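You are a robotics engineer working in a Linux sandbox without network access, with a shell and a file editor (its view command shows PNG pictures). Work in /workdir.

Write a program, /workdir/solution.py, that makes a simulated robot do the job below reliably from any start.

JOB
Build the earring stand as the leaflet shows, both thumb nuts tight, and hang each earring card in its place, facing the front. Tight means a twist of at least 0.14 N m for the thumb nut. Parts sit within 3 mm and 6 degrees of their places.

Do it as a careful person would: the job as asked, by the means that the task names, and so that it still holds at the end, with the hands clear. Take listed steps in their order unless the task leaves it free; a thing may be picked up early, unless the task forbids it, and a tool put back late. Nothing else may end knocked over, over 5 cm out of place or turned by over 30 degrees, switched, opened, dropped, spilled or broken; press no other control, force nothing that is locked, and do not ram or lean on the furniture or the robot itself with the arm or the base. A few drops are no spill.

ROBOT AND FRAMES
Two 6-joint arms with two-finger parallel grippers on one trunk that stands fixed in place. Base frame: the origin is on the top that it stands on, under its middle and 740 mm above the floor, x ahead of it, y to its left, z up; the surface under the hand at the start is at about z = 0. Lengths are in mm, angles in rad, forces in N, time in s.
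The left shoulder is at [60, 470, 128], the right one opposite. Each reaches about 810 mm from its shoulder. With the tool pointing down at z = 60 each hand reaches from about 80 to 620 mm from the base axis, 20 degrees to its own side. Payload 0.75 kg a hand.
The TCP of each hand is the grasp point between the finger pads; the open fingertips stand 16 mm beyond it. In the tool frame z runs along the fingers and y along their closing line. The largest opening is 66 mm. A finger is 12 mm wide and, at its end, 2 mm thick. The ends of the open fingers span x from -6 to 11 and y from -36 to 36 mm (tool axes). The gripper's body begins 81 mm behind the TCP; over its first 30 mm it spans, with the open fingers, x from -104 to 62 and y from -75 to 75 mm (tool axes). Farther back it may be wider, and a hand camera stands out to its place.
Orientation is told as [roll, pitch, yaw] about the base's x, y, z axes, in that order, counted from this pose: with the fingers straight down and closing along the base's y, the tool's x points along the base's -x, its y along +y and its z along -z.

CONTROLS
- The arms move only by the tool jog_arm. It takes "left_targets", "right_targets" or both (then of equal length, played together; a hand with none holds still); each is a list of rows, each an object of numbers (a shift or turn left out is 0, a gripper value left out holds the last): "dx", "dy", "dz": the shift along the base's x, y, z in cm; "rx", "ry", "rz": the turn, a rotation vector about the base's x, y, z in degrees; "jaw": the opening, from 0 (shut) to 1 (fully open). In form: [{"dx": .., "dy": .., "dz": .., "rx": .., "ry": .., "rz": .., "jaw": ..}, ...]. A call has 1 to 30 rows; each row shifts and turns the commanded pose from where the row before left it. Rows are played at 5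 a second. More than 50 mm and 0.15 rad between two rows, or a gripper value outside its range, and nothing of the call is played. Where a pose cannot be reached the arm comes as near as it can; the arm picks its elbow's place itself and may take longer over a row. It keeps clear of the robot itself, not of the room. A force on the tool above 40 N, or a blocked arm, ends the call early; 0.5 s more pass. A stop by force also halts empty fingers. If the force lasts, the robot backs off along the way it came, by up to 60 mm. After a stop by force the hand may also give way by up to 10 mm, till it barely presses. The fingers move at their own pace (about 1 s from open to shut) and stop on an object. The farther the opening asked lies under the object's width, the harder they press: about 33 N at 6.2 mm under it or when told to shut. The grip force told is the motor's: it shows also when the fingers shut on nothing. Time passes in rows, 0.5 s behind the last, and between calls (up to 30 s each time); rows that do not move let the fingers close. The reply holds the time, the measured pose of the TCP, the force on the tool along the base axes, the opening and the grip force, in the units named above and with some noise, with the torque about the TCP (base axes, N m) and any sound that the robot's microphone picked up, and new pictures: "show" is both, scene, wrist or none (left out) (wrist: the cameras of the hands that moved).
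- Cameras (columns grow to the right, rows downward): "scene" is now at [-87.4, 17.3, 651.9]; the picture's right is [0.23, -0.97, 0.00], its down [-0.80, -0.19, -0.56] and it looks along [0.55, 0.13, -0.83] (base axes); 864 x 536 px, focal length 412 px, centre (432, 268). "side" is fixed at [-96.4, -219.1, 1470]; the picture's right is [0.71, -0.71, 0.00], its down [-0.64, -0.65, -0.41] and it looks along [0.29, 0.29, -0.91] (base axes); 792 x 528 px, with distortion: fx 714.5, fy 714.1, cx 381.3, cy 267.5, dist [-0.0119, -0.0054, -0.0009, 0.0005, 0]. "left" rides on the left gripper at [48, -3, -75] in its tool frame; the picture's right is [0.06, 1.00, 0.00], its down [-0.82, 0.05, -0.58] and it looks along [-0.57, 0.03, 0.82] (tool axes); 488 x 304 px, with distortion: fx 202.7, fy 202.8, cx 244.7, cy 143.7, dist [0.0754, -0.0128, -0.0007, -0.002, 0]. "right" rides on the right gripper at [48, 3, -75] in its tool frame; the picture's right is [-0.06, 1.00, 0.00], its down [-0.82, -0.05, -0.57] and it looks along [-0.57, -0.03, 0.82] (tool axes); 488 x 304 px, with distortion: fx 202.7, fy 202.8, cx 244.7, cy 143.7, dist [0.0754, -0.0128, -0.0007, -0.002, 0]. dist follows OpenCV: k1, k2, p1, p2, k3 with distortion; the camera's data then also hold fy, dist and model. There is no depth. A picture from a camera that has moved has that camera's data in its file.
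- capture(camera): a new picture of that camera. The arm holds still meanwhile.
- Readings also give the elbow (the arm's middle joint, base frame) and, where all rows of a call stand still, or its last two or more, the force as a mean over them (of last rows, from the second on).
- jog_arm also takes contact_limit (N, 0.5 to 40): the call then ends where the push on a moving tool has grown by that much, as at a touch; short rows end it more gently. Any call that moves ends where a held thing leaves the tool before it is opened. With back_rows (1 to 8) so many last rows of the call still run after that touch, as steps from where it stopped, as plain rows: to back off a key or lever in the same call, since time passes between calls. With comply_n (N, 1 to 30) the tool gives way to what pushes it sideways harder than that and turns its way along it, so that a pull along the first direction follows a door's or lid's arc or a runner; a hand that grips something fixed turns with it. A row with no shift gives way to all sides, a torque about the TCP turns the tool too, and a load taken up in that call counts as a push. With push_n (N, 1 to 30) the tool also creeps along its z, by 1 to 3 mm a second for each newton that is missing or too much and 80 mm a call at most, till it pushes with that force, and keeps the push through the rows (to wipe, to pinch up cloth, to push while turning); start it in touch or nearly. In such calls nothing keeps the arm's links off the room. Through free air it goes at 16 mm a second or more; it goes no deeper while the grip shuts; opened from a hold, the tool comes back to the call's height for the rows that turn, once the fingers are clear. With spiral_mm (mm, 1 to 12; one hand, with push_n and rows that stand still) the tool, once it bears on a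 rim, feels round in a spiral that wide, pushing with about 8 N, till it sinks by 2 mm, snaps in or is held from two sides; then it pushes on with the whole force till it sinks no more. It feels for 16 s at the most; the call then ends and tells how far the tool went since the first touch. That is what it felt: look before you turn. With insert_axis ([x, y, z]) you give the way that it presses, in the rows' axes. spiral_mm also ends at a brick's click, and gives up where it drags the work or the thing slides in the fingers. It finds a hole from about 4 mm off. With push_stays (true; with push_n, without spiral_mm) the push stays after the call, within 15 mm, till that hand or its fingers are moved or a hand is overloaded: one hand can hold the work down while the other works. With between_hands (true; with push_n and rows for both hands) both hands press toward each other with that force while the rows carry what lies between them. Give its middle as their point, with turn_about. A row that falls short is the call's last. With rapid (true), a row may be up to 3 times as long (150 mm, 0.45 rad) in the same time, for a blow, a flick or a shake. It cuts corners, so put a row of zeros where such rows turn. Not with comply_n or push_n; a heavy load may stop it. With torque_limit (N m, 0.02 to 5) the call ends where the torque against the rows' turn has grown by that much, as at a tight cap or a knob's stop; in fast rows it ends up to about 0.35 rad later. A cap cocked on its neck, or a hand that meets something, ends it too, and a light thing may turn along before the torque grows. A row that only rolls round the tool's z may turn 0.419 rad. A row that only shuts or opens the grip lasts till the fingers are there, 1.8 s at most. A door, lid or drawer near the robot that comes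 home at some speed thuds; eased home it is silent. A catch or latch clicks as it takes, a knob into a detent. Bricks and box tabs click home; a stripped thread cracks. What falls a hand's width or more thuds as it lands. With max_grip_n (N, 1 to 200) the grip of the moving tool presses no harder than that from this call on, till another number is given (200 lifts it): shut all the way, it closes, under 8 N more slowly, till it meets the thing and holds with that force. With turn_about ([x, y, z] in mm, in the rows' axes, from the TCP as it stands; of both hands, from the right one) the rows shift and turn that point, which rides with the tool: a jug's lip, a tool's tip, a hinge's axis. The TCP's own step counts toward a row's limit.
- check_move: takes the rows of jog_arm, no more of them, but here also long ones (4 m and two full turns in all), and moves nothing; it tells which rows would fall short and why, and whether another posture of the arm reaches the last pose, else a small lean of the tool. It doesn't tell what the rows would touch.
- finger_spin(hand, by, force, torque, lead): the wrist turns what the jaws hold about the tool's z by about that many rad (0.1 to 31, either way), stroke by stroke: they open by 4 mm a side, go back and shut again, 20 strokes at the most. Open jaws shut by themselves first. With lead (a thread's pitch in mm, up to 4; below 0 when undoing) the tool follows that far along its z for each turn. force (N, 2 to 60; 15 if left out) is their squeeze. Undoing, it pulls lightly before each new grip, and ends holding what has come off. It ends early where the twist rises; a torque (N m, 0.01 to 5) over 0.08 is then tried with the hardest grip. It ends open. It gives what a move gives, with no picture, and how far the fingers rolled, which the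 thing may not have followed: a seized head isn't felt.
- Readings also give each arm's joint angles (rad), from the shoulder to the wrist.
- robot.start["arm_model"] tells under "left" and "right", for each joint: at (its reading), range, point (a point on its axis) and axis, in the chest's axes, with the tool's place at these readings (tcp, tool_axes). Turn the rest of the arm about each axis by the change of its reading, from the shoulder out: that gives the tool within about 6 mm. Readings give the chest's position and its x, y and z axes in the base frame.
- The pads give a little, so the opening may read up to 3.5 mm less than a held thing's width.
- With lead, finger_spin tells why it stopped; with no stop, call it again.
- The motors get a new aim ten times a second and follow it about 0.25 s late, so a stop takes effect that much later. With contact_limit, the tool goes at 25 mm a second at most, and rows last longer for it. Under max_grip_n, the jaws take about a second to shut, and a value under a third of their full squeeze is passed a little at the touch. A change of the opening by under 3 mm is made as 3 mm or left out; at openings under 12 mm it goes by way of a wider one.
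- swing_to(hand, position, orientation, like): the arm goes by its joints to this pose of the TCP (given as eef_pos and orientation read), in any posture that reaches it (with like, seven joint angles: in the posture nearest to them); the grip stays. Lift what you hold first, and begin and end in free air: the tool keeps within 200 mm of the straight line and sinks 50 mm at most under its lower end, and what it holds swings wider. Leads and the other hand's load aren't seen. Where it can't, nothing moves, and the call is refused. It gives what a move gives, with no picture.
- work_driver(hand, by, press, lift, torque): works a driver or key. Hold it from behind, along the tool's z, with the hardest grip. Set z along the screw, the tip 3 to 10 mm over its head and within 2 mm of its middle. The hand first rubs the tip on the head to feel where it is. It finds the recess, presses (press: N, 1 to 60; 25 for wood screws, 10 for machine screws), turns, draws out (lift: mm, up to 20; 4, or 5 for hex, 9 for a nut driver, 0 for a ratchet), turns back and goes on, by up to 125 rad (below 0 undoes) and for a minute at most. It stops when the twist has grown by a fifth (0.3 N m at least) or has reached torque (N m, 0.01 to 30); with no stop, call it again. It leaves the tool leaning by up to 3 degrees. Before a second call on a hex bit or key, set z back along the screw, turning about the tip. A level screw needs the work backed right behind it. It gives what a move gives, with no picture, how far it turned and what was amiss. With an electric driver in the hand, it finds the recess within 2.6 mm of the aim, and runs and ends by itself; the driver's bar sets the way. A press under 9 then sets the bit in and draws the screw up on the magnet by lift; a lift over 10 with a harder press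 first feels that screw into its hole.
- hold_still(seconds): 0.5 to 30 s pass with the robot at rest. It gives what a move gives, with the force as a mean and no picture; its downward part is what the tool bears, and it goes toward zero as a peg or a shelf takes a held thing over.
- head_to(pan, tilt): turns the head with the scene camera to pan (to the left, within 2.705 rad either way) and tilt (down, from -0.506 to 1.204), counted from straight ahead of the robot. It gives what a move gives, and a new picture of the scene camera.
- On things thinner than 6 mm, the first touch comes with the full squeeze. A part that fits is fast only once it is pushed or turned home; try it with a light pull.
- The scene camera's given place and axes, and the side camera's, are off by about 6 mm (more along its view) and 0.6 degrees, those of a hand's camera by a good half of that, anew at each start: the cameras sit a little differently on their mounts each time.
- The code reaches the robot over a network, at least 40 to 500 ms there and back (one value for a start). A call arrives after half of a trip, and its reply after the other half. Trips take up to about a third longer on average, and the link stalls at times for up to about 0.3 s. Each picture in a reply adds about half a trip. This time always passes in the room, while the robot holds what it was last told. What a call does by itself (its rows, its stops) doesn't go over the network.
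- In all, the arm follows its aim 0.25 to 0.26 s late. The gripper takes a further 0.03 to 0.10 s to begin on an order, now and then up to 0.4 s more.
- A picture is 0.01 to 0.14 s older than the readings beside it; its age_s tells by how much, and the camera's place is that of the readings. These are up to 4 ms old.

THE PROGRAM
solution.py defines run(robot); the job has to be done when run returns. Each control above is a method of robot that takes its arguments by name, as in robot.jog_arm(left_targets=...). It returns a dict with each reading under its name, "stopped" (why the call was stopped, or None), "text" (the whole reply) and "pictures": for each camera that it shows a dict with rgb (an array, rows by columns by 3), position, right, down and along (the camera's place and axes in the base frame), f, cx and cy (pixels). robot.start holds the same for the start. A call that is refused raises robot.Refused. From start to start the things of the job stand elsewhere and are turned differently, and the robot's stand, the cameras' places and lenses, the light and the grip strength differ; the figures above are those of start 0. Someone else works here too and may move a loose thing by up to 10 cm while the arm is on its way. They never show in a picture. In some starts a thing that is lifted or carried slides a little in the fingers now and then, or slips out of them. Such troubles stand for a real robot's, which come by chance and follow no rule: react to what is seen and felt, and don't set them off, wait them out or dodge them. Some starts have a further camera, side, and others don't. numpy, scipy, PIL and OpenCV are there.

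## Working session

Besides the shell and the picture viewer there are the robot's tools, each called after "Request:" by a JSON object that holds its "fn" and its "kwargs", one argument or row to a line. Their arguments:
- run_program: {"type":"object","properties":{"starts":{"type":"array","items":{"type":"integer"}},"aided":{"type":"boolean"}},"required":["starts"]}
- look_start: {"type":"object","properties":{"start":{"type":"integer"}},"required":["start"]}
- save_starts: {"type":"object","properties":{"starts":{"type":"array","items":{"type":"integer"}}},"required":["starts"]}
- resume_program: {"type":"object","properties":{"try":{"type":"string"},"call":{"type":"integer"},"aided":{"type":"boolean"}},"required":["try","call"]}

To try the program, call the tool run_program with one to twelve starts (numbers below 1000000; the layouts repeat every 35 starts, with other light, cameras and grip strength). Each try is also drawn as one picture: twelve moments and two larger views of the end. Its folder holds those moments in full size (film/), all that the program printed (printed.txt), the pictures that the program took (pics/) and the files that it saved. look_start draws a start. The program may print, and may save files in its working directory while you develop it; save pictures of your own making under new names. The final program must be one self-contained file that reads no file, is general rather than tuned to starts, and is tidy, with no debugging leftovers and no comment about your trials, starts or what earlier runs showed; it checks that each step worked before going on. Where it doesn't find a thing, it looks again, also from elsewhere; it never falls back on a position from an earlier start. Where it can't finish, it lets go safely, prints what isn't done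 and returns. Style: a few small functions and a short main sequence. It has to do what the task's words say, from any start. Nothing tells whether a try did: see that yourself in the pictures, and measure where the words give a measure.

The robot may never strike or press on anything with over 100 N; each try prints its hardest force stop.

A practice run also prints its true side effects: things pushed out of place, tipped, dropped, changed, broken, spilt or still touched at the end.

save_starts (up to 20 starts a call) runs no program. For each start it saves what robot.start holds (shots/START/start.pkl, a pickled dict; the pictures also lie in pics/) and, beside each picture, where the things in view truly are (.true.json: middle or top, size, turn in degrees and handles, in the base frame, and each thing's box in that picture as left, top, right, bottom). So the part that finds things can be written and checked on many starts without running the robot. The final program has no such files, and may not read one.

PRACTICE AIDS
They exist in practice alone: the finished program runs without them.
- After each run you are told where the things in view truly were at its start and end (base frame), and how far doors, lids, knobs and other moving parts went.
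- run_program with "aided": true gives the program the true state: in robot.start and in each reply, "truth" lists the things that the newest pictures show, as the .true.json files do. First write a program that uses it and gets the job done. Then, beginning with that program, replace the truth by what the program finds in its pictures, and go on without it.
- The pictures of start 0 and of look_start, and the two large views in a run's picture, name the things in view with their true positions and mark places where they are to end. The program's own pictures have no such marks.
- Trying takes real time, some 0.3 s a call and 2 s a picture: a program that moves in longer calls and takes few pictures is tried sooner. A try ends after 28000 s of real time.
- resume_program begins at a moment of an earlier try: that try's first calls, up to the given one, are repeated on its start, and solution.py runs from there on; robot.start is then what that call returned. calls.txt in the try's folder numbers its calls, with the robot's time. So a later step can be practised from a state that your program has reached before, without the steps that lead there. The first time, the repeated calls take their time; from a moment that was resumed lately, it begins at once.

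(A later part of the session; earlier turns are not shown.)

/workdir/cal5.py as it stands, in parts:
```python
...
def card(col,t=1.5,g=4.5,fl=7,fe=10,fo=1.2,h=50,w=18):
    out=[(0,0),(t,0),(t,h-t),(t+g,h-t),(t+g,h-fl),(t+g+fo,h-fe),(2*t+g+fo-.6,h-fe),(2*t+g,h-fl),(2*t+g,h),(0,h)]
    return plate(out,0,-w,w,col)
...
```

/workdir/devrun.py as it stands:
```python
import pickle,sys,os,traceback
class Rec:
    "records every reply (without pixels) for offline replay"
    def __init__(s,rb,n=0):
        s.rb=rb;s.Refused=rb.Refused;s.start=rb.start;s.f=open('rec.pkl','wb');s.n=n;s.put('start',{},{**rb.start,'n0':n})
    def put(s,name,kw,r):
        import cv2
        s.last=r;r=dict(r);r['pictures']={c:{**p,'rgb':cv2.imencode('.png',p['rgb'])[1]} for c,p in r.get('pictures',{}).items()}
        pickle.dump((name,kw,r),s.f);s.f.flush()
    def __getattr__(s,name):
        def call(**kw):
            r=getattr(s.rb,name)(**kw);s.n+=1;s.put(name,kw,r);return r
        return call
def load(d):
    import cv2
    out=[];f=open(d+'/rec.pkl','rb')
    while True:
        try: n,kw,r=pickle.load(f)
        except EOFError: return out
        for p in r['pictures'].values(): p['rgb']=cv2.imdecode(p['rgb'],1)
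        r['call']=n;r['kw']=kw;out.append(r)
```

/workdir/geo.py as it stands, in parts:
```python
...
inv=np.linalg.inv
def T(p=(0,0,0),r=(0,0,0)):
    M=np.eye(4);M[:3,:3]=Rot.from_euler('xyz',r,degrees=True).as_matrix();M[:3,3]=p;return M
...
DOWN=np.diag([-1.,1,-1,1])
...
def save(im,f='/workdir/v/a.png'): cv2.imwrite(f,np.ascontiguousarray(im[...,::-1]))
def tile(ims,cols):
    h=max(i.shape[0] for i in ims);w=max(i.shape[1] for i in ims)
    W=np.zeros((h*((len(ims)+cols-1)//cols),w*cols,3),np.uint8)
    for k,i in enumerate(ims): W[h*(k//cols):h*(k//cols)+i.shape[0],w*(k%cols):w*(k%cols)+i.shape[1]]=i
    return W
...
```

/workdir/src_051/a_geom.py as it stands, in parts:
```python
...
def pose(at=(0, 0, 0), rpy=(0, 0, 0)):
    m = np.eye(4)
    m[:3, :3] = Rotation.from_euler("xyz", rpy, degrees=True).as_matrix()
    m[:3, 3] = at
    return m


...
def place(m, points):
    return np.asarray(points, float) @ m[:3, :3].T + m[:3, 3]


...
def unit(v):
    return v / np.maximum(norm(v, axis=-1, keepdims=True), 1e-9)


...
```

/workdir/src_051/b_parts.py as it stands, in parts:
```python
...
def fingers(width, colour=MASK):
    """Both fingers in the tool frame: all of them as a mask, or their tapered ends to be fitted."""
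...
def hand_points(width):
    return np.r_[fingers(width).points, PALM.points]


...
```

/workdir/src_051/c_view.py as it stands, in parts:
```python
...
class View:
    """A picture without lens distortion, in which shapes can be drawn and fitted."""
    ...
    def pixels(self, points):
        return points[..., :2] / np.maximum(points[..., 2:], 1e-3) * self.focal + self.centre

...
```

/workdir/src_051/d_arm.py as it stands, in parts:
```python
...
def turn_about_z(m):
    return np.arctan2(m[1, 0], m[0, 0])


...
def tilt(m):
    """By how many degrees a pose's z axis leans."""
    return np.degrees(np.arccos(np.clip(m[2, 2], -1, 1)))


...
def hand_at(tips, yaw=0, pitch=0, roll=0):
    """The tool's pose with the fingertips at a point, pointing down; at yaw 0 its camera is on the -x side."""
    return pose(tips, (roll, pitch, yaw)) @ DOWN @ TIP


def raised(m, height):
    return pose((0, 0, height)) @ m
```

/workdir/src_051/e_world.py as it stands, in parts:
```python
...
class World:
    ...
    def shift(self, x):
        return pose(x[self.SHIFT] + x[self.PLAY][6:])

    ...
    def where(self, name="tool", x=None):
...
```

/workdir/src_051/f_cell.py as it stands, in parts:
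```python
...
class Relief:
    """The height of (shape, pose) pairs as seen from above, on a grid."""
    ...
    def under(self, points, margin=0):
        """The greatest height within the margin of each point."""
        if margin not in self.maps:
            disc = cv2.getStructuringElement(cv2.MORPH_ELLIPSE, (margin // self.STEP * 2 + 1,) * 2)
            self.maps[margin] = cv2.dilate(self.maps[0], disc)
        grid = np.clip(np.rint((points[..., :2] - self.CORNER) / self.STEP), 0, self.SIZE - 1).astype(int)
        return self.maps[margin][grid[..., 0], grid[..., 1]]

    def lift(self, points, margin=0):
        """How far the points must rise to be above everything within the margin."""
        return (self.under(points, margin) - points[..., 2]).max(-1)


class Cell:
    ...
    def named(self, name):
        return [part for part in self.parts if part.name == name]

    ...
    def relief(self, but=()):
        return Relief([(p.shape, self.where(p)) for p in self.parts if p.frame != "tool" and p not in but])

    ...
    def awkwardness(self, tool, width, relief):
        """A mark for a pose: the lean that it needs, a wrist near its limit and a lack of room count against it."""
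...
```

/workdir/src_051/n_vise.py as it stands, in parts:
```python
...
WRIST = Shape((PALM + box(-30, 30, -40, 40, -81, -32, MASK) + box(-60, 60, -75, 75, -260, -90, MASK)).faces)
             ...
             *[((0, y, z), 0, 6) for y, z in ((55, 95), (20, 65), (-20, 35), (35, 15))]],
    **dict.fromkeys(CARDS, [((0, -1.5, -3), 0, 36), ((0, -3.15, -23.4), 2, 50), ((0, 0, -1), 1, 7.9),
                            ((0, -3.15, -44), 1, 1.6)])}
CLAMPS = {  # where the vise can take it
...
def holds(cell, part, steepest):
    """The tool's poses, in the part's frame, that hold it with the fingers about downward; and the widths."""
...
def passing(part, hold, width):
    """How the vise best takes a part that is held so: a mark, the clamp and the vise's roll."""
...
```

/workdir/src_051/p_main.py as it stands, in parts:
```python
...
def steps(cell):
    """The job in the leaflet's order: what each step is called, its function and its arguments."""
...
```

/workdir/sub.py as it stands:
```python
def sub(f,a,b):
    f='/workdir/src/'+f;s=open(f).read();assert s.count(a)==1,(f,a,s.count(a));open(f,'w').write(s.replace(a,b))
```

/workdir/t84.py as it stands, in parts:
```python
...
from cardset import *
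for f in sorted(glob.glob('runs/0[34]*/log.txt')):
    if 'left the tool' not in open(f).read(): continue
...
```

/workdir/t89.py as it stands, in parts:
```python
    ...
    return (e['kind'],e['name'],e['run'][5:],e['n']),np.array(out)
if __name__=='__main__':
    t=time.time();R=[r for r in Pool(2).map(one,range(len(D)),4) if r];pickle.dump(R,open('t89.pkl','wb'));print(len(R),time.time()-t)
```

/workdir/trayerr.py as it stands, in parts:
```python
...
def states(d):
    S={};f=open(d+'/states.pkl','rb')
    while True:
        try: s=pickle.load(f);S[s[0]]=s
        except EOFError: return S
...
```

```bash
cd /workdir
sed -n 60,132p src/a_geom.py; cat dev.py; ls runs/050_start90 | head -50; ls -d runs/04[68]_* runs/050_* | wc -l
```

```text
# ---------------------------------------------------------------- shapes

class Shape:
    """Flat faces (corners, normal, colour) and edges (two ends, the normals of both sides)."""

    def __init__(self, faces=(), edges=()):
        self.faces, self.edges = list(faces), list(edges)

    def __add__(self, other):
        return Shape(self.faces + other.faces, self.edges + other.edges)

    def at(self, m):
        r = m[:3, :3]
        return Shape([(place(m, p), r @ n, c) for p, n, c in self.faces],
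                     [np.r_[place(m, e[:2]), e[2:] @ r.T] for e in self.edges])

    @cached_property
    def points(self):
        """Points on the surface, about 4 mm apart."""
        lines = []
        for p, _, _ in self.faces:
            lines += list(np.linspace(p[:2], p[:1:-1], int(norm(p[2] - p[1]) / 4) + 2) if len(p) == 4
                          else zip(p, np.roll(p, -1, 0)))
        points = np.concatenate([np.linspace(a, b, int(norm(b - a) / 4) + 2) for a, b in lines])
        return points[np.unique(np.round(points / 1.5), axis=0, return_index=True)[1]]

    @cached_property
    def middle(self):
        return (self.points.min(0) + self.points.max(0)) / 2


def loft(lower, upper, colour):
    """The solid between two flat outlines with matching corners."""
    a, b = np.array(lower, float), np.array(upper, float)
    up = unit(np.cross(a, np.roll(a, -1, 0)).sum(0))
    if up @ (b - a).sum(0) < 0:
        a, b, up = a[::-1], b[::-1], -up
    a2, b2 = np.roll(a, -1, 0), np.roll(b, -1, 0)
    out = unit(np.cross(b2 - a, b - a2))
    faces, edges = [(a, -up, colour), (b, up, colour)], []
    for i, n in enumerate(out):
        faces.append((np.array([a[i], a2[i], b2[i], b[i]]), n, colour))
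        edges += [np.array([a[i], a2[i], n, -up]), np.array([b[i], b2[i], n, up]),
                  np.array([a[i], b[i], n, out[i - 1]])]
    return Shape(faces, edges)


def plate(outline, axis, lo, hi, colour):
    return loft(np.insert(np.array(outline, float), axis, lo, 1),
                np.insert(np.array(outline, float), axis, hi, 1), colour)


def rectangle(x0, x1, y0, y1):
    return [(x0, y0), (x1, y0), (x1, y1), (x0, y1)]


def circle(x, y, r, n=16):
    t = np.arange(n) * 2 * np.pi / n
    return np.c_[x + r * np.cos(t), y + r * np.sin(t)]


def box(x0, x1, y0, y1, z0, z1, colour):
    return plate(rectangle(x0, x1, y0, y1), 2, z0, z1, colour)


def patch(outline, z, colour):
    """A hole or mark in a level face."""
    p, up = np.insert(np.array(outline, float), 2, z + 0.05, 1), np.array([0, 0, 1.])
    return Shape([(p, up, colour)], [np.array([a, b, up, 0 * up]) for a, b in zip(p, np.roll(p, -1, 0))])


import glob,pickle,sys,os,time
for _f in sorted(glob.glob('/workdir/src/[a-z]_*.py')): exec(compile(open(_f).read(),_f,'exec'))
from geo import save,tile,grid,lgd,tool,Cam,rectify
def overlay(v,bodies,s=2,crop=None,fits=(),rot=True,gain=1.3):
    im=cv2.resize(np.clip(v.rgb*gain,0,255).astype(np.uint8),None,fx=s,fy=s,interpolation=cv2.INTER_CUBIC)
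    d=v.draw(bodies)
    cols=[(0,255,255),(255,0,255),(255,255,255),(255,255,0)]
    for k,(sh,m) in enumerate(bodies):
        if not sh.edges: continue
        if sh.faces and tuple(sh.faces[0][2])==MASK:
            mk=cv2.resize((d[1][d[0]]==k).astype(np.uint8),None,fx=s,fy=s,interpolation=0); im[(mk>0)&(cv2.erode(mk,np.ones((3,3)))==0)]=(255,128,0); continue
        p,n,c=v.edge_points(sh,m,d,step=2.5 if s<4 else 1.5)
        for u in v.pixels(place(m,p)):
            x,y=np.rint((u+.5)*s-.5).astype(int)
            if 0<=x<im.shape[1] and 0<=y<im.shape[0]: im[y,x]=cols[k%4]
    for f in fits:
        if f.share>0:
            for u,q in zip(v.pixels(place(f.pose,f.points)),f.match):
                if q<.25: cv2.circle(im,tuple(np.rint((u+.5)*s-.5).astype(int).tolist()),1,(255,0,0),-1)
    if rot and v.size[0]==488: im=im[::-1,::-1]
    if crop: im=im[crop[1]*s:crop[3]*s,crop[0]*s:crop[2]*s]
    return im
def locate(shape,points):
    e=np.array(shape.edges);a=e[:,0];d=e[:,1]-a
    t=np.clip(((points[:,None]-a)*d).sum(2)/np.maximum((d*d).sum(1),1e-9),0,1)
    k=norm(points[:,None]-a-t[...,None]*d,axis=2).argmin(1)
    return k,t[np.arange(len(k)),k][:,None]
def bundle(build,par,sig,items,iters=(3,2,2,1.5,1,1,.8,.8),psig=(5,2)):
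    """items: list of [view,pose,others]; par dict; sig dict of free params"""
    par=dict(par);p0=dict(par);names=list(sig);n=len(names);g0=[it[1].copy() for it in items]
    for width in iters:
        sh=build(**par);E=np.array(sh.edges)
        dE=[(np.array(build(**{**par,k:par[k]+.01}).edges)-E)/.01 for k in names]
        H=np.zeros((n+6*len(items),)*2);b=np.zeros(len(H));info=[]
        for j,(v,m,oth) in enumerate(items):
            P,N,C=v.edge_points(sh,m,v.draw([(sh,m),*oth]),step=3)
            k,t=locate(sh,P);S=v.slopes(m,P,N)
            J=np.c_[np.array([((d[k,0]*(1-t)+d[k,1]*t)*S[:,:3]).sum(1) for d in dE]).T.reshape(len(P),n),S]
            st,wh=v.edge_strength(v.pixels(place(m,P)),N,C,8)
            fit=st*np.exp(-.5*(wh/width)**2);kk=fit.argmax(1);rr=np.arange(len(P));w=fit[rr,kk]/(fit[rr,kk]+.2)*4
            idx=np.r_[:n,n+6*j:n+6*j+6];H[np.ix_(idx,idx)]+=J.T@(J*w[:,None]);b[idx]+=J.T@(w*wh[rr,kk])
            W=inv(spread(*psig));H[n+6*j:n+6*j+6,n+6*j:n+6*j+6]+=W;b[n+6*j:n+6*j+6]-=W@to_vec(inv(g0[j])@m)
            info.append((round(float(fit[rr,kk].mean()),2),round(float(np.sqrt((w*wh[rr,kk]**2).sum()/w.sum())),2)))
        for i,k in enumerate(names): H[i,i]+=1/sig[k]**2;b[i]-=(par[k]-p0[k])/sig[k]**2
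        x=np.linalg.solve(H,b)
        for i,k in enumerate(names): par[k]+=x[i]
        for j,it in enumerate(items): it[1]=it[1]@from_vec(x[n+6*j:n+6*j+6])
    sd=np.sqrt(np.diag(inv(H)))
    print(' '.join('%s=%.2f(%.2f)'%(k,par[k],sd[i]) for i,k in enumerate(names)));print(info)
    return par
calls.txt
cp_0.pkl
cp_1.pkl
cp_2.pkl
cp_3.pkl
cp_4.pkl
cp_5.pkl
cp_6.pkl
cp_7.pkl
cp_8.pkl
cp_9.pkl
film
film.png
log.txt
pics
printed.txt
rec.pkl
search_489.pkl
search_524.pkl
search_559.pkl
search_594.pkl
search_629.pkl
search_653.pkl
search_84.pkl
solution.py
states.pkl
36
```

```bash
cd /workdir && cat > src/o_reach.py <<'E'
# ---------------------------------------------------------------- getting at a fallen part
# The hand can reach under the bars along its fingers. Where it lacks room all the same, it pushes the part into the
# open, or it takes rails and cards off the stand for a while.

FINGERS_UP, AWKWARD = pose((100, 0, 300)), 75


@lru_cache(16)
def hand_relief(width):
    return Relief([(fingers(width) + WRIST, FINGERS_UP)])


class Room:
    """The room that the hand has round a stray part, with some other parts taken off the stand."""

    def __init__(self, cell, part, off=()):
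        built = [other for other in cell.parts if other.frame == "stand" and other.name != "base" and other not in off]
        self.cell, self.relief = cell, cell.relief([part, *off, *[p for p in built if p.seat is not None]])
        self.points = np.concatenate([np.zeros((0, 3)), *[place(cell.where(p), p.shape.points[::2]) for p in built]])

    def mark(self, tool, width):
        """A mark for a pose to which the hand comes along its fingers; what is in the way counts most."""
        points = place(FINGERS_UP @ inv(tool), self.points)
        depths = [hand_relief(width).under(points, margin) - np.maximum(points[:, 2], 0) for margin in (2, 8)]
        blocked = 5 * max(self.relief.lift(place(tool, hand_points(width))) + 1, 0) + 100 * (depths[0] > 0).any()
        if blocked > AWKWARD:
            return 2 * AWKWARD
        return blocked + 8 * (depths[1] > 0).any() + self.cell.awkwardness(tool, width, self.relief) + tilt(tool @ DOWN) / 2


def picks(room, part, ways, shift=(0, 0, 0)):
    """These ways to hold a part with their marks, the best first, if the part lay elsewhere by a shift."""
    at = pose(shift) @ room.cell.where(part)
    return sorted(((toll + room.mark(at @ hold, width + 12), hold, width) for toll, hold, width in ways),
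                  key=lambda way: way[0])


def best_push(room, part, shift):
    """The best way to push a part by a shift with shut fingers on the ground: a mark, the first and the last pose."""
    points = place(room.cell.where(part), part.shape.points)
    middle, way = points.mean(0), unit(shift)
    behind = middle + way * ((points - middle) @ way)[abs(np.cross(points - middle, way)[:, 2]) < 6].min()
    first, last = (np.r_[point[:2], points[:, 2].min() + 4] for point in (behind - 7 * way, behind + shift))
    turns = product(range(0, 360, 30), (0, -18, 18, -35, 35), (0, -25, 25))
    ways = [(hand_at(first, *turn), hand_at(last, *turn)) for turn in turns]
    return min(((max(room.mark(tool, 0) for tool in way), *way) for way in ways), key=lambda way: way[0])
E
cat > t91.py <<'E'
"offline: coverage of inside-stand landings"
from dev import *
import collections
def load(d,k):
    n,c=pickle.load(open('%s/cp_%d.pkl'%(d,k),'rb'));return c
import __main__
for n in ('Cell','Arm','World','Part','Shape'): setattr(__main__,n,globals()[n])
def landing(c,card,rng):
    S=c.world.where('stand')
    while 1:
        x,y,yaw=rng.choice([-1,1])*rng.uniform(20,62),rng.uniform(-15,60),rng.choice([0,180])+rng.normal()*35
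        m=pose((x,y,0),(0,0,yaw))@pose(rpy=(rng.choice([85,-100]),0,0))@pose(-card.shape.middle)
        p=place(m,card.shape.points)
        if abs(p[:,0]).max()<81.5: return S@raised(m,16-p[:,2].min()),(round(x),round(y),round(yaw))
def plan(c,part):
    ways=[(norm(place(TIP@inv(h),part.shape.points.mean(0))[:2])/5+passing(part,h,w)[0],h,w) for h,w in holds(c,part,40)]
    rails=sorted(c.named('rail'),key=lambda r:r.seat[2,3]);out=[]
    for count in range(4):
        off=rails[:count];off+=[p for p in c.parts if p.name in CARDS and p.frame=='stand' and any(abs(p.at[1,3]-r.at[1,3])<9 for r in off)]
        room=Room(c,part,off);b=picks(room,part,ways)[0]
        if b[0]<AWKWARD: return 'pick',count,len(off),round(b[0]),b[2]
        pts=place(c.where(part),part.shape.points)
        shifts=[pose(rpy=(0,0,a))[:3,0]*L for a in range(0,360,30) for L in (25,50)]
        shifts=[s for s in shifts if max(room.relief.lift(pts+s*k) for k in (.5,1))<3]
        good=sorted([(picks(room,part,ways,s)[0][0],s) for s in shifts],key=lambda t:t[0])
        good=[(m+best_push(room,part,s)[0],m,s) for m,s in good[:8] if m<AWKWARD]
        good=[g for g in good if g[0]-g[1]<AWKWARD]
        if good:
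            g=min(good,key=lambda t:t[0]);return 'push',count,len(off),round(g[1]),round(g[0]-g[1]),(c.world.where('stand')[:3,:3].T@g[2]).round()[:2]
    return 'none',4,0
if __name__=='__main__':
    rng=np.random.default_rng(int(sys.argv[1]));D=[d for d in sorted(glob.glob('runs/04[68]_*')+glob.glob('runs/050_*')) if os.path.exists(d+'/cp_22.pkl')];N=collections.Counter()
    for i in range(int(sys.argv[2])):
        d,k=rng.choice(D),rng.choice([9,10,11,9,10,11,15,16,17,15,16,17,20,21,22]);c=load(d,k);part=steps(c)[k][2]
        m,at=landing(c,part,rng);c.world.put('stray',m,2,2);part.frame,part.at='stray',np.eye(4);t=time.time()
        r=plan(c,part);N[r[:2]]+=1;print(d[5:],k,'yaw%.0f'%np.degrees(turn_about_z(c.world.where('stand'))),at,r,'%.0fs'%(time.time()-t),flush=True)
    print(N)
E
export OMP_NUM_THREADS=1 OPENBLAS_NUM_THREADS=1; (timeout 500 python3 t91.py 0 14 > /tmp/a0.txt 2>&1 & timeout 500 python3 t91.py 1 14 > /tmp/a1.txt 2>&1; wait); cat /tmp/a0.txt /tmp/a1.txt
```

```text
050_start4 15 yaw-92 (22, -14, -19) ('push', 1, 1, 69, 41, array([-24., -44.])) 2s
050_start80 16 yaw-170 (51, 26, 158) ('pick', 1, 1, 49, 36) 1s
048_start92 9 yaw-95 (-21, 40, 154) ('none', 4, 0) 1s
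050_start41 9 yaw6 (33, 17, 48) ('push', 2, 2, 60, 57, array([ -6., -50.])) 1s
046_start29 16 yaw-173 (46, 14, 154) ('pick', 2, 3, 39, 36) 1s
050_start92 11 yaw-96 (47, 37, 174) ('push', 3, 5, 58, 60, array([-20., -46.])) 1s
048_start88 16 yaw-90 (33, 21, 175) ('push', 3, 7, 32, 61, array([-25., -43.])) 2s
050_start80 16 yaw-170 (-44, 9, 207) ('pick', 1, 1, 35, 36) 1s
050_start13 11 yaw105 (-30, 32, 243) ('push', 3, 5, 29, 68, array([ 13., -48.])) 1s
050_start4 15 yaw-92 (30, 51, -45) ('none', 4, 0) 1s
048_start88 11 yaw-90 (53, 2, -23) ('none', 4, 0) 1s
048_start82 22 yaw-82 (-24, 29, 171) ('none', 4, 0) 2s
050_start78 11 yaw-10 (35, -7, 182) ('push', 1, 1, 22, 30, array([-16.,  19.])) 3s
050_start80 15 yaw-170 (-60, 20, 182) ('none', 4, 0) 1s
Counter({('none', 4): 5, ('push', 3): 3, ('push', 1): 2, ('pick', 1): 2, ('push', 2): 1, ('pick', 2): 1})
048_start85 16 yaw-92 (26, 56, 212) ('none', 4, 0) 1s
048_start83 10 yaw105 (37, 26, 1) ('push', 3, 4, 17, 34, array([-24.,  -6.])) 4s
050_start4 17 yaw-92 (53, 8, 21) ('push', 3, 8, 39, 44, array([  2., -50.])) 1s
046_start62 11 yaw-2 (-29, 5, -10) ('push', 2, 2, 75, 48, array([  1., -50.])) 1s
048_start85 16 yaw-92 (-60, 39, 174) ('push', 3, 7, 38, 68, array([  2., -50.])) 2s
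046_start67 16 yaw-100 (-46, 54, 203) ('pick', 2, 3, 43, 36) 1s
048_start86 21 yaw17 (-23, 33, 156) ('push', 3, 10, 16, 47, array([ 34., -36.])) 3s
050_start34 9 yaw82 (-41, 23, 181) ('push', 3, 3, 58, 55, array([  7., -50.])) 2s
046_start63 17 yaw91 (49, 44, 206) ('none', 4, 0) 1s
048_start81 11 yaw168 (-56, 50, -1) ('none', 4, 0) 1s
048_start85 15 yaw-92 (-20, 33, -39) ('none', 4, 0) 1s
050_start92 10 yaw-96 (-47, 45, -58) ('none', 4, 0) 1s
046_start63 9 yaw90 (-58, 17, 189) ('push', 3, 3, 27, 52, array([ 12., -22.])) 4s
048_start85 16 yaw-92 (-55, 51, 164) ('none', 4, 0) 1s
Counter({('none', 4): 6, ('push', 3): 6, ('push', 2): 1, ('pick', 2): 1})
```

```bash
cd /workdir && cat ov.py | head -30; grep -n "observe vise" runs/050_start2/log.txt runs/050_start10/log.txt runs/050_start34/log.txt | head -20
```

```text
"ov.py RUN [calls...] : hand pictures with the program's belief drawn over them"
from dev import *
from devrun import load
d=glob.glob('runs/%s_start%s'%tuple((sys.argv[1]+':*').split(':')[:2]))[0];args=[a for a in sys.argv[2:] if '=' not in a];opt=dict(a.split('=') for a in sys.argv[2:] if '=' in a)
S={};f=open(d+'/states.pkl','rb')
while True:
    try: s=pickle.load(f);S[s[0]]=s
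    except EOFError: break
L=load(d);n0=L[0].get('n0',0)
SH={'vise':fingers(24.4,RUBBER),'base':BASE,'rack':RACK,'tray':TRAY,'side':SIDE,'rail':RAIL,'sign':SIGN,'nut':NUT,**CARDS}
ims=[];s=int(opt.get('s',2));crop=eval(opt.get('crop','None'))
for n in ([int(a) for a in args] or sorted(S)):
    r=L[n-n0]
    if n in S and 'left' in r['pictures']:
        _,cam,tool_,w,parts=S[n];v=View(r['pictures']['left']);v.pose=cam;B=[(SH[k],inv(cam)@m) for k,fr,m in parts if k in SH]
        d_=v.draw(B+[(fingers(w),inv(cam)@tool_)])
        im=cv2.resize(np.clip(v.rgb*float(opt.get('g',1.2)),0,255).astype(np.uint8),None,fx=s,fy=s,interpolation=cv2.INTER_CUBIC)
        for (sh,m),(k,fr,_) in zip(B,[p for p in parts if p[0] in SH]):
            if opt.get('raw'): break
            for u in v.pixels(place(m,v.edge_points(sh,m,d_,step=3 if s<4 else 1.5)[0])):
                x,y=np.rint((u+.5)*s-.5).astype(int)
                if 0<=x<im.shape[1]-1 and 0<=y<im.shape[0]-1: im[y:y+1+(s>2),x:x+1+(s>2)]=(255,0,255) if fr=='tool' else (0,255,255)
        im=im[::-1,::-1]
    elif not r['pictures']: continue
    else:
        k=list(r['pictures'])[0];im=r['pictures'][k]['rgb'];im=cv2.resize(im if k=='scene' else im[::-1,::-1],None,fx=s,fy=s,interpolation=cv2.INTER_CUBIC)
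    if crop: im=im[crop[1]*s:crop[3]*s,crop[0]*s:crop[2]*s]
    im=im.copy();cv2.putText(im,str(n),(3,20),0,.7,(255,0,0),2);ims.append(im)
save(tile(ims,int(opt.get('c',2))))
runs/050_start2/log.txt:763:712   observe vise 0.99 [-0.7  1.6 -0.6] [-0.2  0.  -0.6]
runs/050_start2/log.txt:765:714   observe vise 0.86 [-2.6  2.4  0.1] [ 1.3  0.5 -1. ]
runs/050_start2/log.txt:767:716   observe vise 0.97 [-0.5 -0.6  0.4] [ 0.1 -0.2  0.4]
runs/050_start34/log.txt:763:681   observe vise 0.97 [ 0.1  0.1 -2.3] [-1.1 -0.3 -0.5]
runs/050_start34/log.txt:765:683   observe vise 0.88 [-3.1  6.5 -0.1] [-0.5 -0.2 -0.6]
runs/050_start34/log.txt:767:685   observe vise 0.97 [-0.9 -0.9  0.7] [ 0.1 -0.1  0.2]
```

```bash
cd /workdir && cat > t92.py <<'E'
from dev import *
from devrun import load
d='runs/050_start34';S={};f=open(d+'/states.pkl','rb')
while True:
    try: s=pickle.load(f);S[s[0]]=s
    except EOFError: break
L=load(d);ims=[]
for n in (681,683,685):
    r=L[n];_,cam,tool_,w,parts=S[n+0];v=View(r['pictures']['left']);v.pose=cam
    m=[m for k,fr,m in parts if k=='vise'][0];s=2
    im=cv2.resize(np.clip((v.rgb/255)**.5*330,0,255).astype(np.uint8),None,fx=s,fy=s,interpolation=cv2.INTER_CUBIC)
    for sh,col in ((PALM,(0,255,255)),(fingers(24.4,RUBBER),(255,0,255))):
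        for e in sh.edges:
            for u in v.pixels(place(inv(cam)@m,np.linspace(e[0],e[1],30))):
                x,y=np.rint((u+.5)*s-.5).astype(int)
                if 0<=x<im.shape[1]-1 and 0<=y<im.shape[0]-1: im[y,x]=col
    ims.append(im[::-1,::-1])
save(tile(ims,2))
E
python3 t92.py; ls v | head
```

```text
a.png
b.png
b1.png
n1.png
n13.png
n5.png
```

View /workdir/v/a.png

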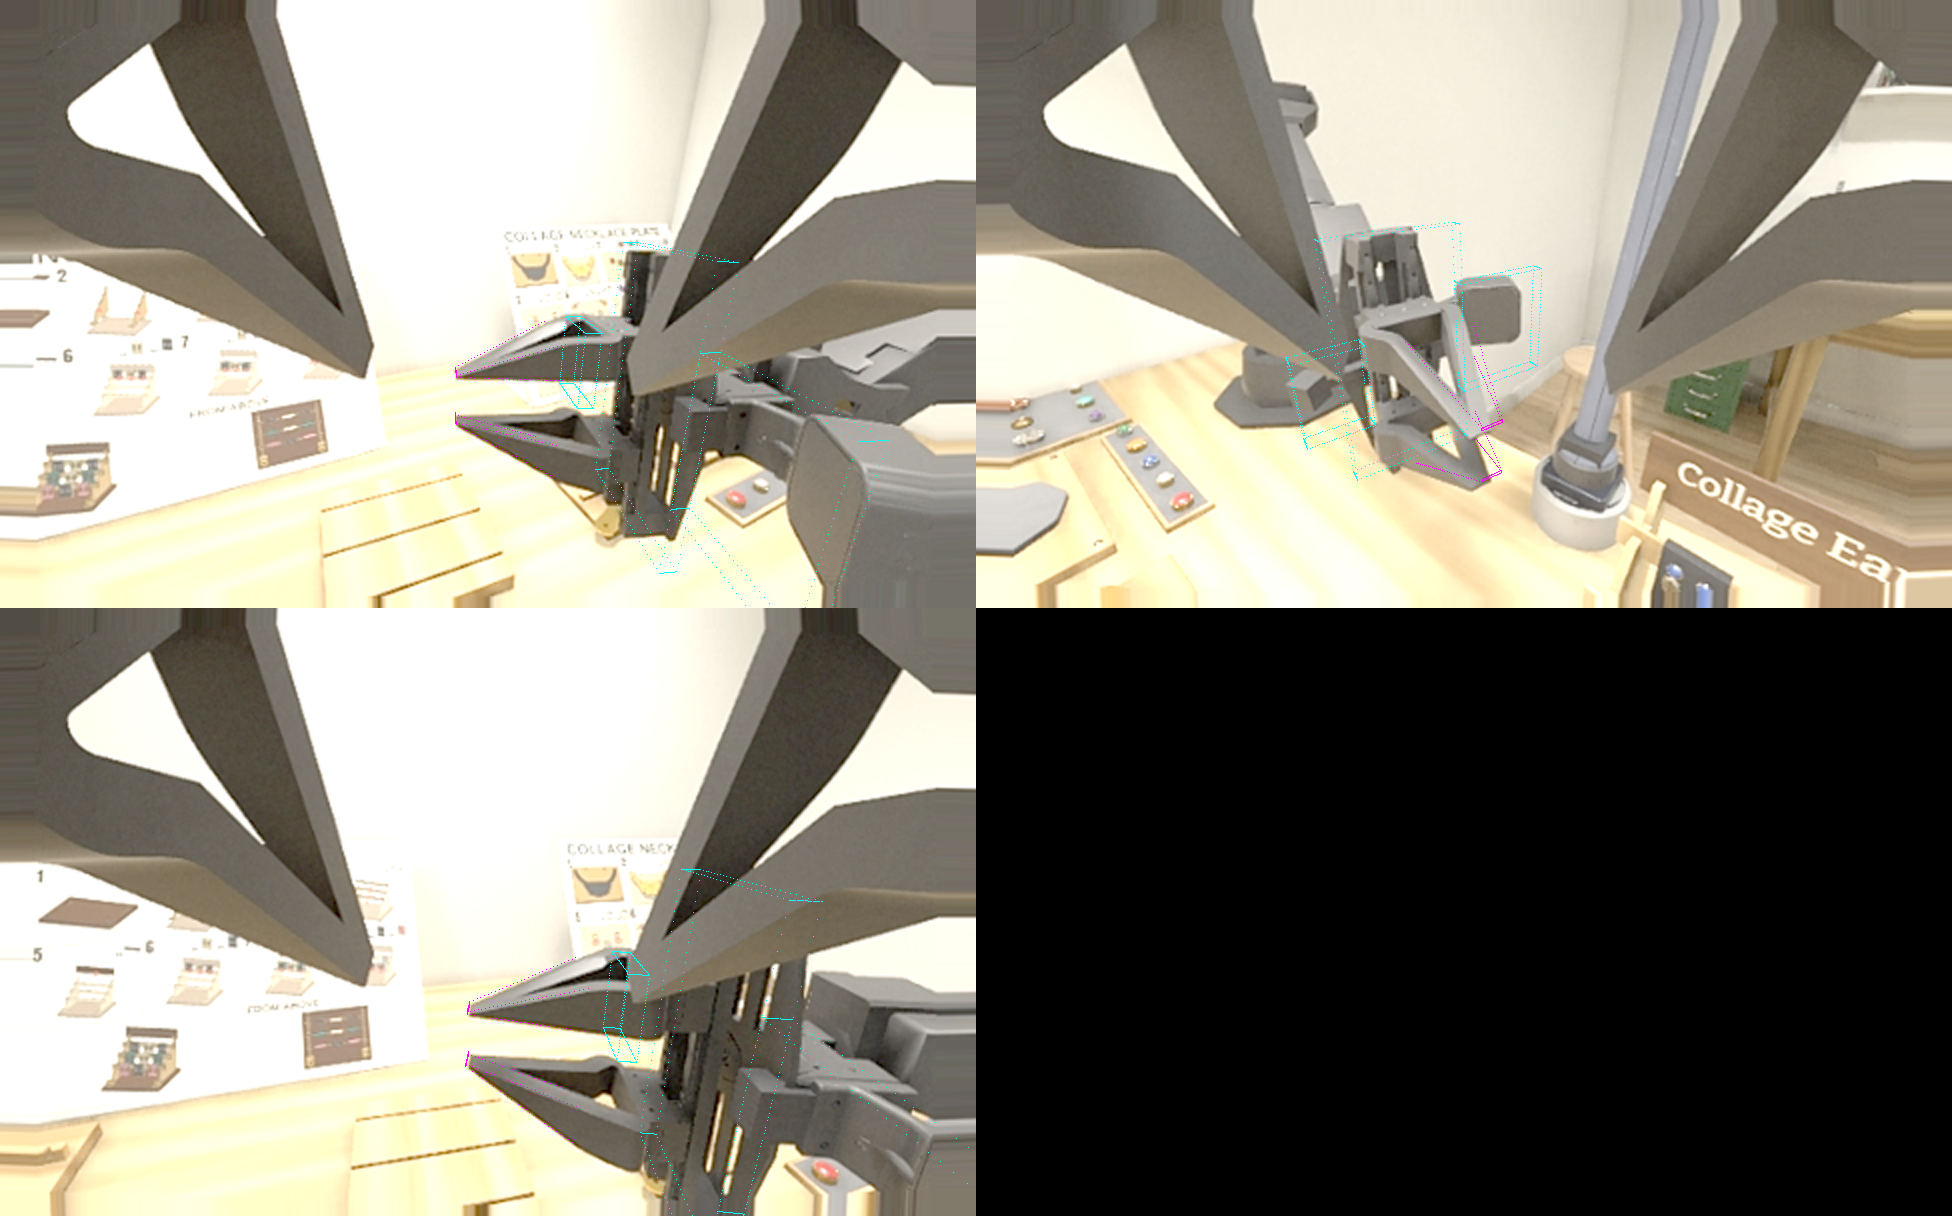

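```bash
cd /workdir && python3 - <<'E'
from sub import sub
sub('o_reach.py','''FINGERS_UP, AWKWARD = pose((100, 0, 300)), 75


@lru_cache(16)
def hand_relief(width):
    return Relief([(fingers(width) + WRIST, FINGERS_UP)])
''','''FINGERS_UP, AWKWARD = pose((100, 0, 300)), 75
BODY = (box(-21, 21, -76, 76, -90, -81, MASK) + box(-104, 0, -26, 26, -90, -81, MASK)
        + box(21, 64, -18, 18, -70, -60, MASK) + box(-45, 45, -50, 50, -120, -110, MASK))


@lru_cache(16)
def bare_hand(width):
    """Points on the hand, and its relief as seen from in front of the fingertips."""
    return (fingers(width) + BODY).points, Relief([(fingers(width) + BODY, FINGERS_UP)])
''')
sub('o_reach.py','''        self.cell, self.relief = cell, cell.relief([part, *off, *[p for p in built if p.seat is not None]])
''','''        self.cell, self.relief = cell, cell.relief([part, *off, *[p for p in built if p.seat is not None]])
        self.ground = cell.relief([part, *off, *built])
''')
sub('o_reach.py','''        points = place(FINGERS_UP @ inv(tool), self.points)
        depths = [hand_relief(width).under(points, margin) - np.maximum(points[:, 2], 0) for margin in (2, 8)]
        blocked = 5 * max(self.relief.lift(place(tool, hand_points(width))) + 1, 0) + 100 * (depths[0] > 0).any()
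''','''        points, (hand, relief) = place(FINGERS_UP @ inv(tool), self.points), bare_hand(width)
        depths = [relief.under(points, margin) - np.maximum(points[:, 2], 0) for margin in (2, 6)]
        blocked = 5 * max(self.relief.lift(place(tool, hand)) + 1, 0) + 100 * (depths[0] > 0).any()
''')
sub('o_reach.py','self.cell.awkwardness(tool, width, self.relief)','self.cell.awkwardness(tool, width, self.ground)')
sub('o_reach.py','(0, -18, 18, -35, 35), (0, -25, 25))','range(-36, 37, 12), range(-24, 25, 12))')
sub('n_vise.py','''[((0, -1.5, -3), 0, 36), ((0, -3.15, -23.4), 2, 50), ((0, 0, -1), 1, 7.9),
                            ((0, -3.15, -44), 1, 1.6)])}''','''[((0, -1.5, -3), 0, 36), ((0, -3.15, -23), 0, 36), ((0, -3.15, -38), 0, 36),
                            *[((x, -3.15, -23.4), 2, 50) for x in (0, -10, 10)], ((0, 0, -1), 1, 7.9),
                            ((0, -3.15, -44), 1, 1.6)])}''')
E
sed -i 's/for h,w in holds(c,part,40)/for h,w in holds(c,part,42)/' t91.py
export OMP_NUM_THREADS=1 OPENBLAS_NUM_THREADS=1; (timeout 500 python3 t91.py 0 20 > /tmp/a0.txt 2>&1 & timeout 500 python3 t91.py 1 20 > /tmp/a1.txt 2>&1; wait); cat /tmp/a0.txt /tmp/a1.txt | sed 's/array//;s/_start/:/'
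```

```text
050:4 15 yaw-92 (22, -14, -19) ('pick', 1, 1, 41, 36) 4s
050:80 16 yaw-170 (51, 26, 158) ('pick', 1, 1, 40, 36) 1s
048:92 9 yaw-95 (-21, 40, 154) ('push', 3, 3, 27, 50, ([  4., -50.])) 9s
050:41 9 yaw6 (33, 17, 48) ('push', 2, 2, 12, 37, ([-30., -40.])) 5s
046:29 16 yaw-173 (46, 14, 154) ('pick', 1, 1, 30, 36) 2s
050:92 11 yaw-96 (47, 37, 174) ('push', 3, 5, 44, 30, ([-5., 50.])) 7s
048:88 16 yaw-90 (33, 21, 175) ('push', 3, 7, 26, 23, ([  0., -50.])) 8s
050:80 16 yaw-170 (-44, 9, 207) ('pick', 1, 1, 32, 36) 2s
050:13 11 yaw105 (-30, 32, 243) ('push', 3, 5, 26, 29, ([ 13., -48.])) 6s
050:4 15 yaw-92 (30, 51, -45) ('push', 3, 6, 20, 37, ([ 13., -21.])) 4s
048:88 11 yaw-90 (53, 2, -23) ('push', 2, 2, 41, 29, ([-13.,  22.])) 8s
048:82 22 yaw-82 (-24, 29, 171) ('push', 3, 11, 26, 23, ([ -7., -50.])) 7s
050:78 11 yaw-10 (35, -7, 182) ('pick', 0, 0, 70, 36) 1s
050:80 15 yaw-170 (-60, 20, 182) ('push', 3, 6, 26, 29, ([ 17., -47.])) 7s
048:85 15 yaw-92 (25, 40, 154) ('pick', 3, 6, 16, 36) 7s
050:9 21 yaw-91 (-56, 59, 189) ('push', 3, 10, 40, 37, ([22., 13.])) 6s
048:86 22 yaw17 (-22, 40, 101) ('push', 2, 7, 47, 55, ([24.,  6.])) 6s
046:29 21 yaw-173 (21, 42, 24) ('push', 2, 6, 35, 29, ([ 3., 25.])) 9s
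046:67 9 yaw-100 (-23, 11, 221) ('push', 1, 1, 22, 44, ([-19., -16.])) 4s
050:9 11 yaw-91 (31, 3, -27) ('pick', 1, 1, 41, 36) 1s
Counter({('push', 3): 8, ('pick', 1): 5, ('push', 2): 4, ('pick', 0): 1, ('pick', 3): 1, ('push', 1): 1})
048:85 16 yaw-92 (26, 56, 212) ('push', 2, 3, 50, 42, ([-1., 25.])) 7s
048:83 10 yaw105 (37, 26, 1) ('push', 1, 1, 21, 50, ([-24.,  -6.])) 5s
050:4 17 yaw-92 (53, 8, 21) ('push', 2, 4, 33, 49, ([  2., -50.])) 5s
046:62 11 yaw-2 (-29, 5, -10) ('push', 1, 1, 32, 44, ([24., 44.])) 6s
048:85 16 yaw-92 (-60, 39, 174) ('push', 3, 7, 21, 71, ([  2., -50.])) 6s
046:67 16 yaw-100 (-46, 54, 203) ('pick', 2, 3, 32, 36) 4s
048:86 21 yaw17 (-23, 33, 156) ('push', 2, 6, 22, 30, ([ 48., -14.])) 7s
050:34 9 yaw82 (-41, 23, 181) ('push', 2, 2, 29, 38, ([-7., 50.])) 6s
046:63 17 yaw91 (49, 44, 206) ('push', 2, 4, 31, 30, ([ 0., 25.])) 7s
048:81 11 yaw168 (-56, 50, -1) ('push', 3, 5, 60, 38, ([16., 47.])) 6s
048:85 15 yaw-92 (-20, 33, -39) ('push', 2, 2, 49, 66, ([ 44., -23.])) 6s
050:92 10 yaw-96 (-47, 45, -58) ('pick', 3, 4, 49, 50) 2s
046:63 9 yaw90 (-58, 17, 189) ('push', 2, 2, 40, 58, ([25., 43.])) 6s
048:85 16 yaw-92 (-55, 51, 164) ('push', 3, 7, 35, 26, ([-1., 25.])) 10s
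046:66 16 yaw-89 (29, 47, 24) ('push', 3, 7, 22, 30, ([-50.,   1.])) 5s
048:84 11 yaw-176 (-33, 37, 31) ('pick', 2, 2, 50, 36) 3s
048:82 16 yaw-82 (-31, 17, 175) ('push', 2, 3, 26, 41, ([ -7., -50.])) 4s
050:2 11 yaw-177 (-47, 17, 210) ('push', 3, 5, 26, 30, ([ 23., -44.])) 5s
048:91 10 yaw-171 (34, 26, 127) ('push', 2, 2, 70, 50, ([-47., -18.])) 2s
046:60 9 yaw-74 (-23, 4, -7) ('pick', 0, 0, 39, 36) 1s
Counter({('push', 2): 9, ('push', 3): 5, ('push', 1): 2, ('pick', 2): 2, ('pick', 3): 1, ('pick', 0): 1})
```

```bash
cd /workdir && sed -i "s#runs/0\[34\]\*/log.txt#runs/0[345]*/log.txt#" t84.py && export OMP_NUM_THREADS=1 && timeout 550 python3 t84.py 2>&1 | sed 's/_start/:/;s/\. */ /g' | cut -c1-170
```

```text
031:1 599 grip [ 170 -197 63 ] stop [  3 -25 131 ] 20 / 21 yaw -85 0 fallen [[8, -60, 21]]
031:2 564 grip [-27 293 70 ] stop [-10 213 134 ] 8 / 25 yaw -177 0 fallen [[-21, 245, 21]]
032:7 296 grip [225 57 68 ] stop [-77 -32 190 ] 15 / 21 yaw -87 0 fallen [[-299, -179, 5]]
032:9 296 grip [211 73 74 ] stop [210 73 99 ] 6 / 6 yaw -89 0 fallen [[214, 84, 17], [59, -62, 23], [-111, -69, 15]]
034:19 225 grip [241 265 62 ] stop [241 266 79 ] 5 / 6 yaw -180 0 fallen [[41, 104, 12], [141, 98, 3], [89, 131, 16]]
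035:13 493 grip [-169 -255 71 ] stop [-169 -255 84 ] 4 / 7 yaw 101 0 fallen []
035:30 463 grip [ -3 52 153 ] stop [  0 44 170 ] 3 / 3 yaw -94 0 fallen []
035:32 478 grip [ 247 -217 68 ] stop [123 -82 140 ] 8 / 17 yaw -96 0 fallen [[173, -297, 5], [261, -251, 5], [-46, 71, 19]]
035:34 515 grip [-176 -149 70 ] stop [-124 -85 115 ] 12 / 29 yaw 85 0 fallen [[-140, -102, 14]]
039:38 658 grip [ 236 -109 67 ] stop [165 -64 139 ] 6 / 13 yaw -93 0 fallen [[267, -92, 23]]
039:38 703 grip [212 -65 68 ] stop [165 -42 141 ] 5 / 12 yaw -93 0 fallen [[260, -66, 23], [142, 5, 3]]
045:12 464 grip [ 268 -148 65 ] stop [ 55 33 175 ] 16 / 16 yaw -81 0 fallen [[48, 34, 21]]
045:29 717 grip [ 54 231 67 ] stop [ -33 -464 271 ] 16 / 16 yaw -174 0 fallen [[-16, -368, -737]]
045:4 561 grip [ 161 -124 67 ] stop [ 30 -22 178 ] 8 / 12 yaw -95 0 fallen [[26, -71, 21]]
045:7 695 grip [ 63 47 163 ] stop [-30 -38 200 ] 17 / 19 yaw -89 0 fallen [[-131, -135, 5]]
045:7 1011 grip [ 159 -170 289 ] stop [ 159 -178 294 ] 1 / 0 yaw -89 0 fallen []
048:90 489 grip [ 131 -232 66 ] stop [-19 -17 193 ] 11 / 15 yaw -86 0 fallen [[14, -270, 5]]
050:2 670 grip [-29 277 70 ] stop [  7 140 230 ] 11 / 25 yaw -178 0 fallen [[27, 129, 14]]
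050:34 639 grip [-145 -273 68 ] stop [ 51 -34 116 ] 29 / 29 yaw 82 0 fallen [[-30, -37, 34]]
050:90 454 grip [ 142 -223 65 ] stop [-49 32 172 ] 15 / 15 yaw -88 0 fallen [[-54, 16, 21]]
```

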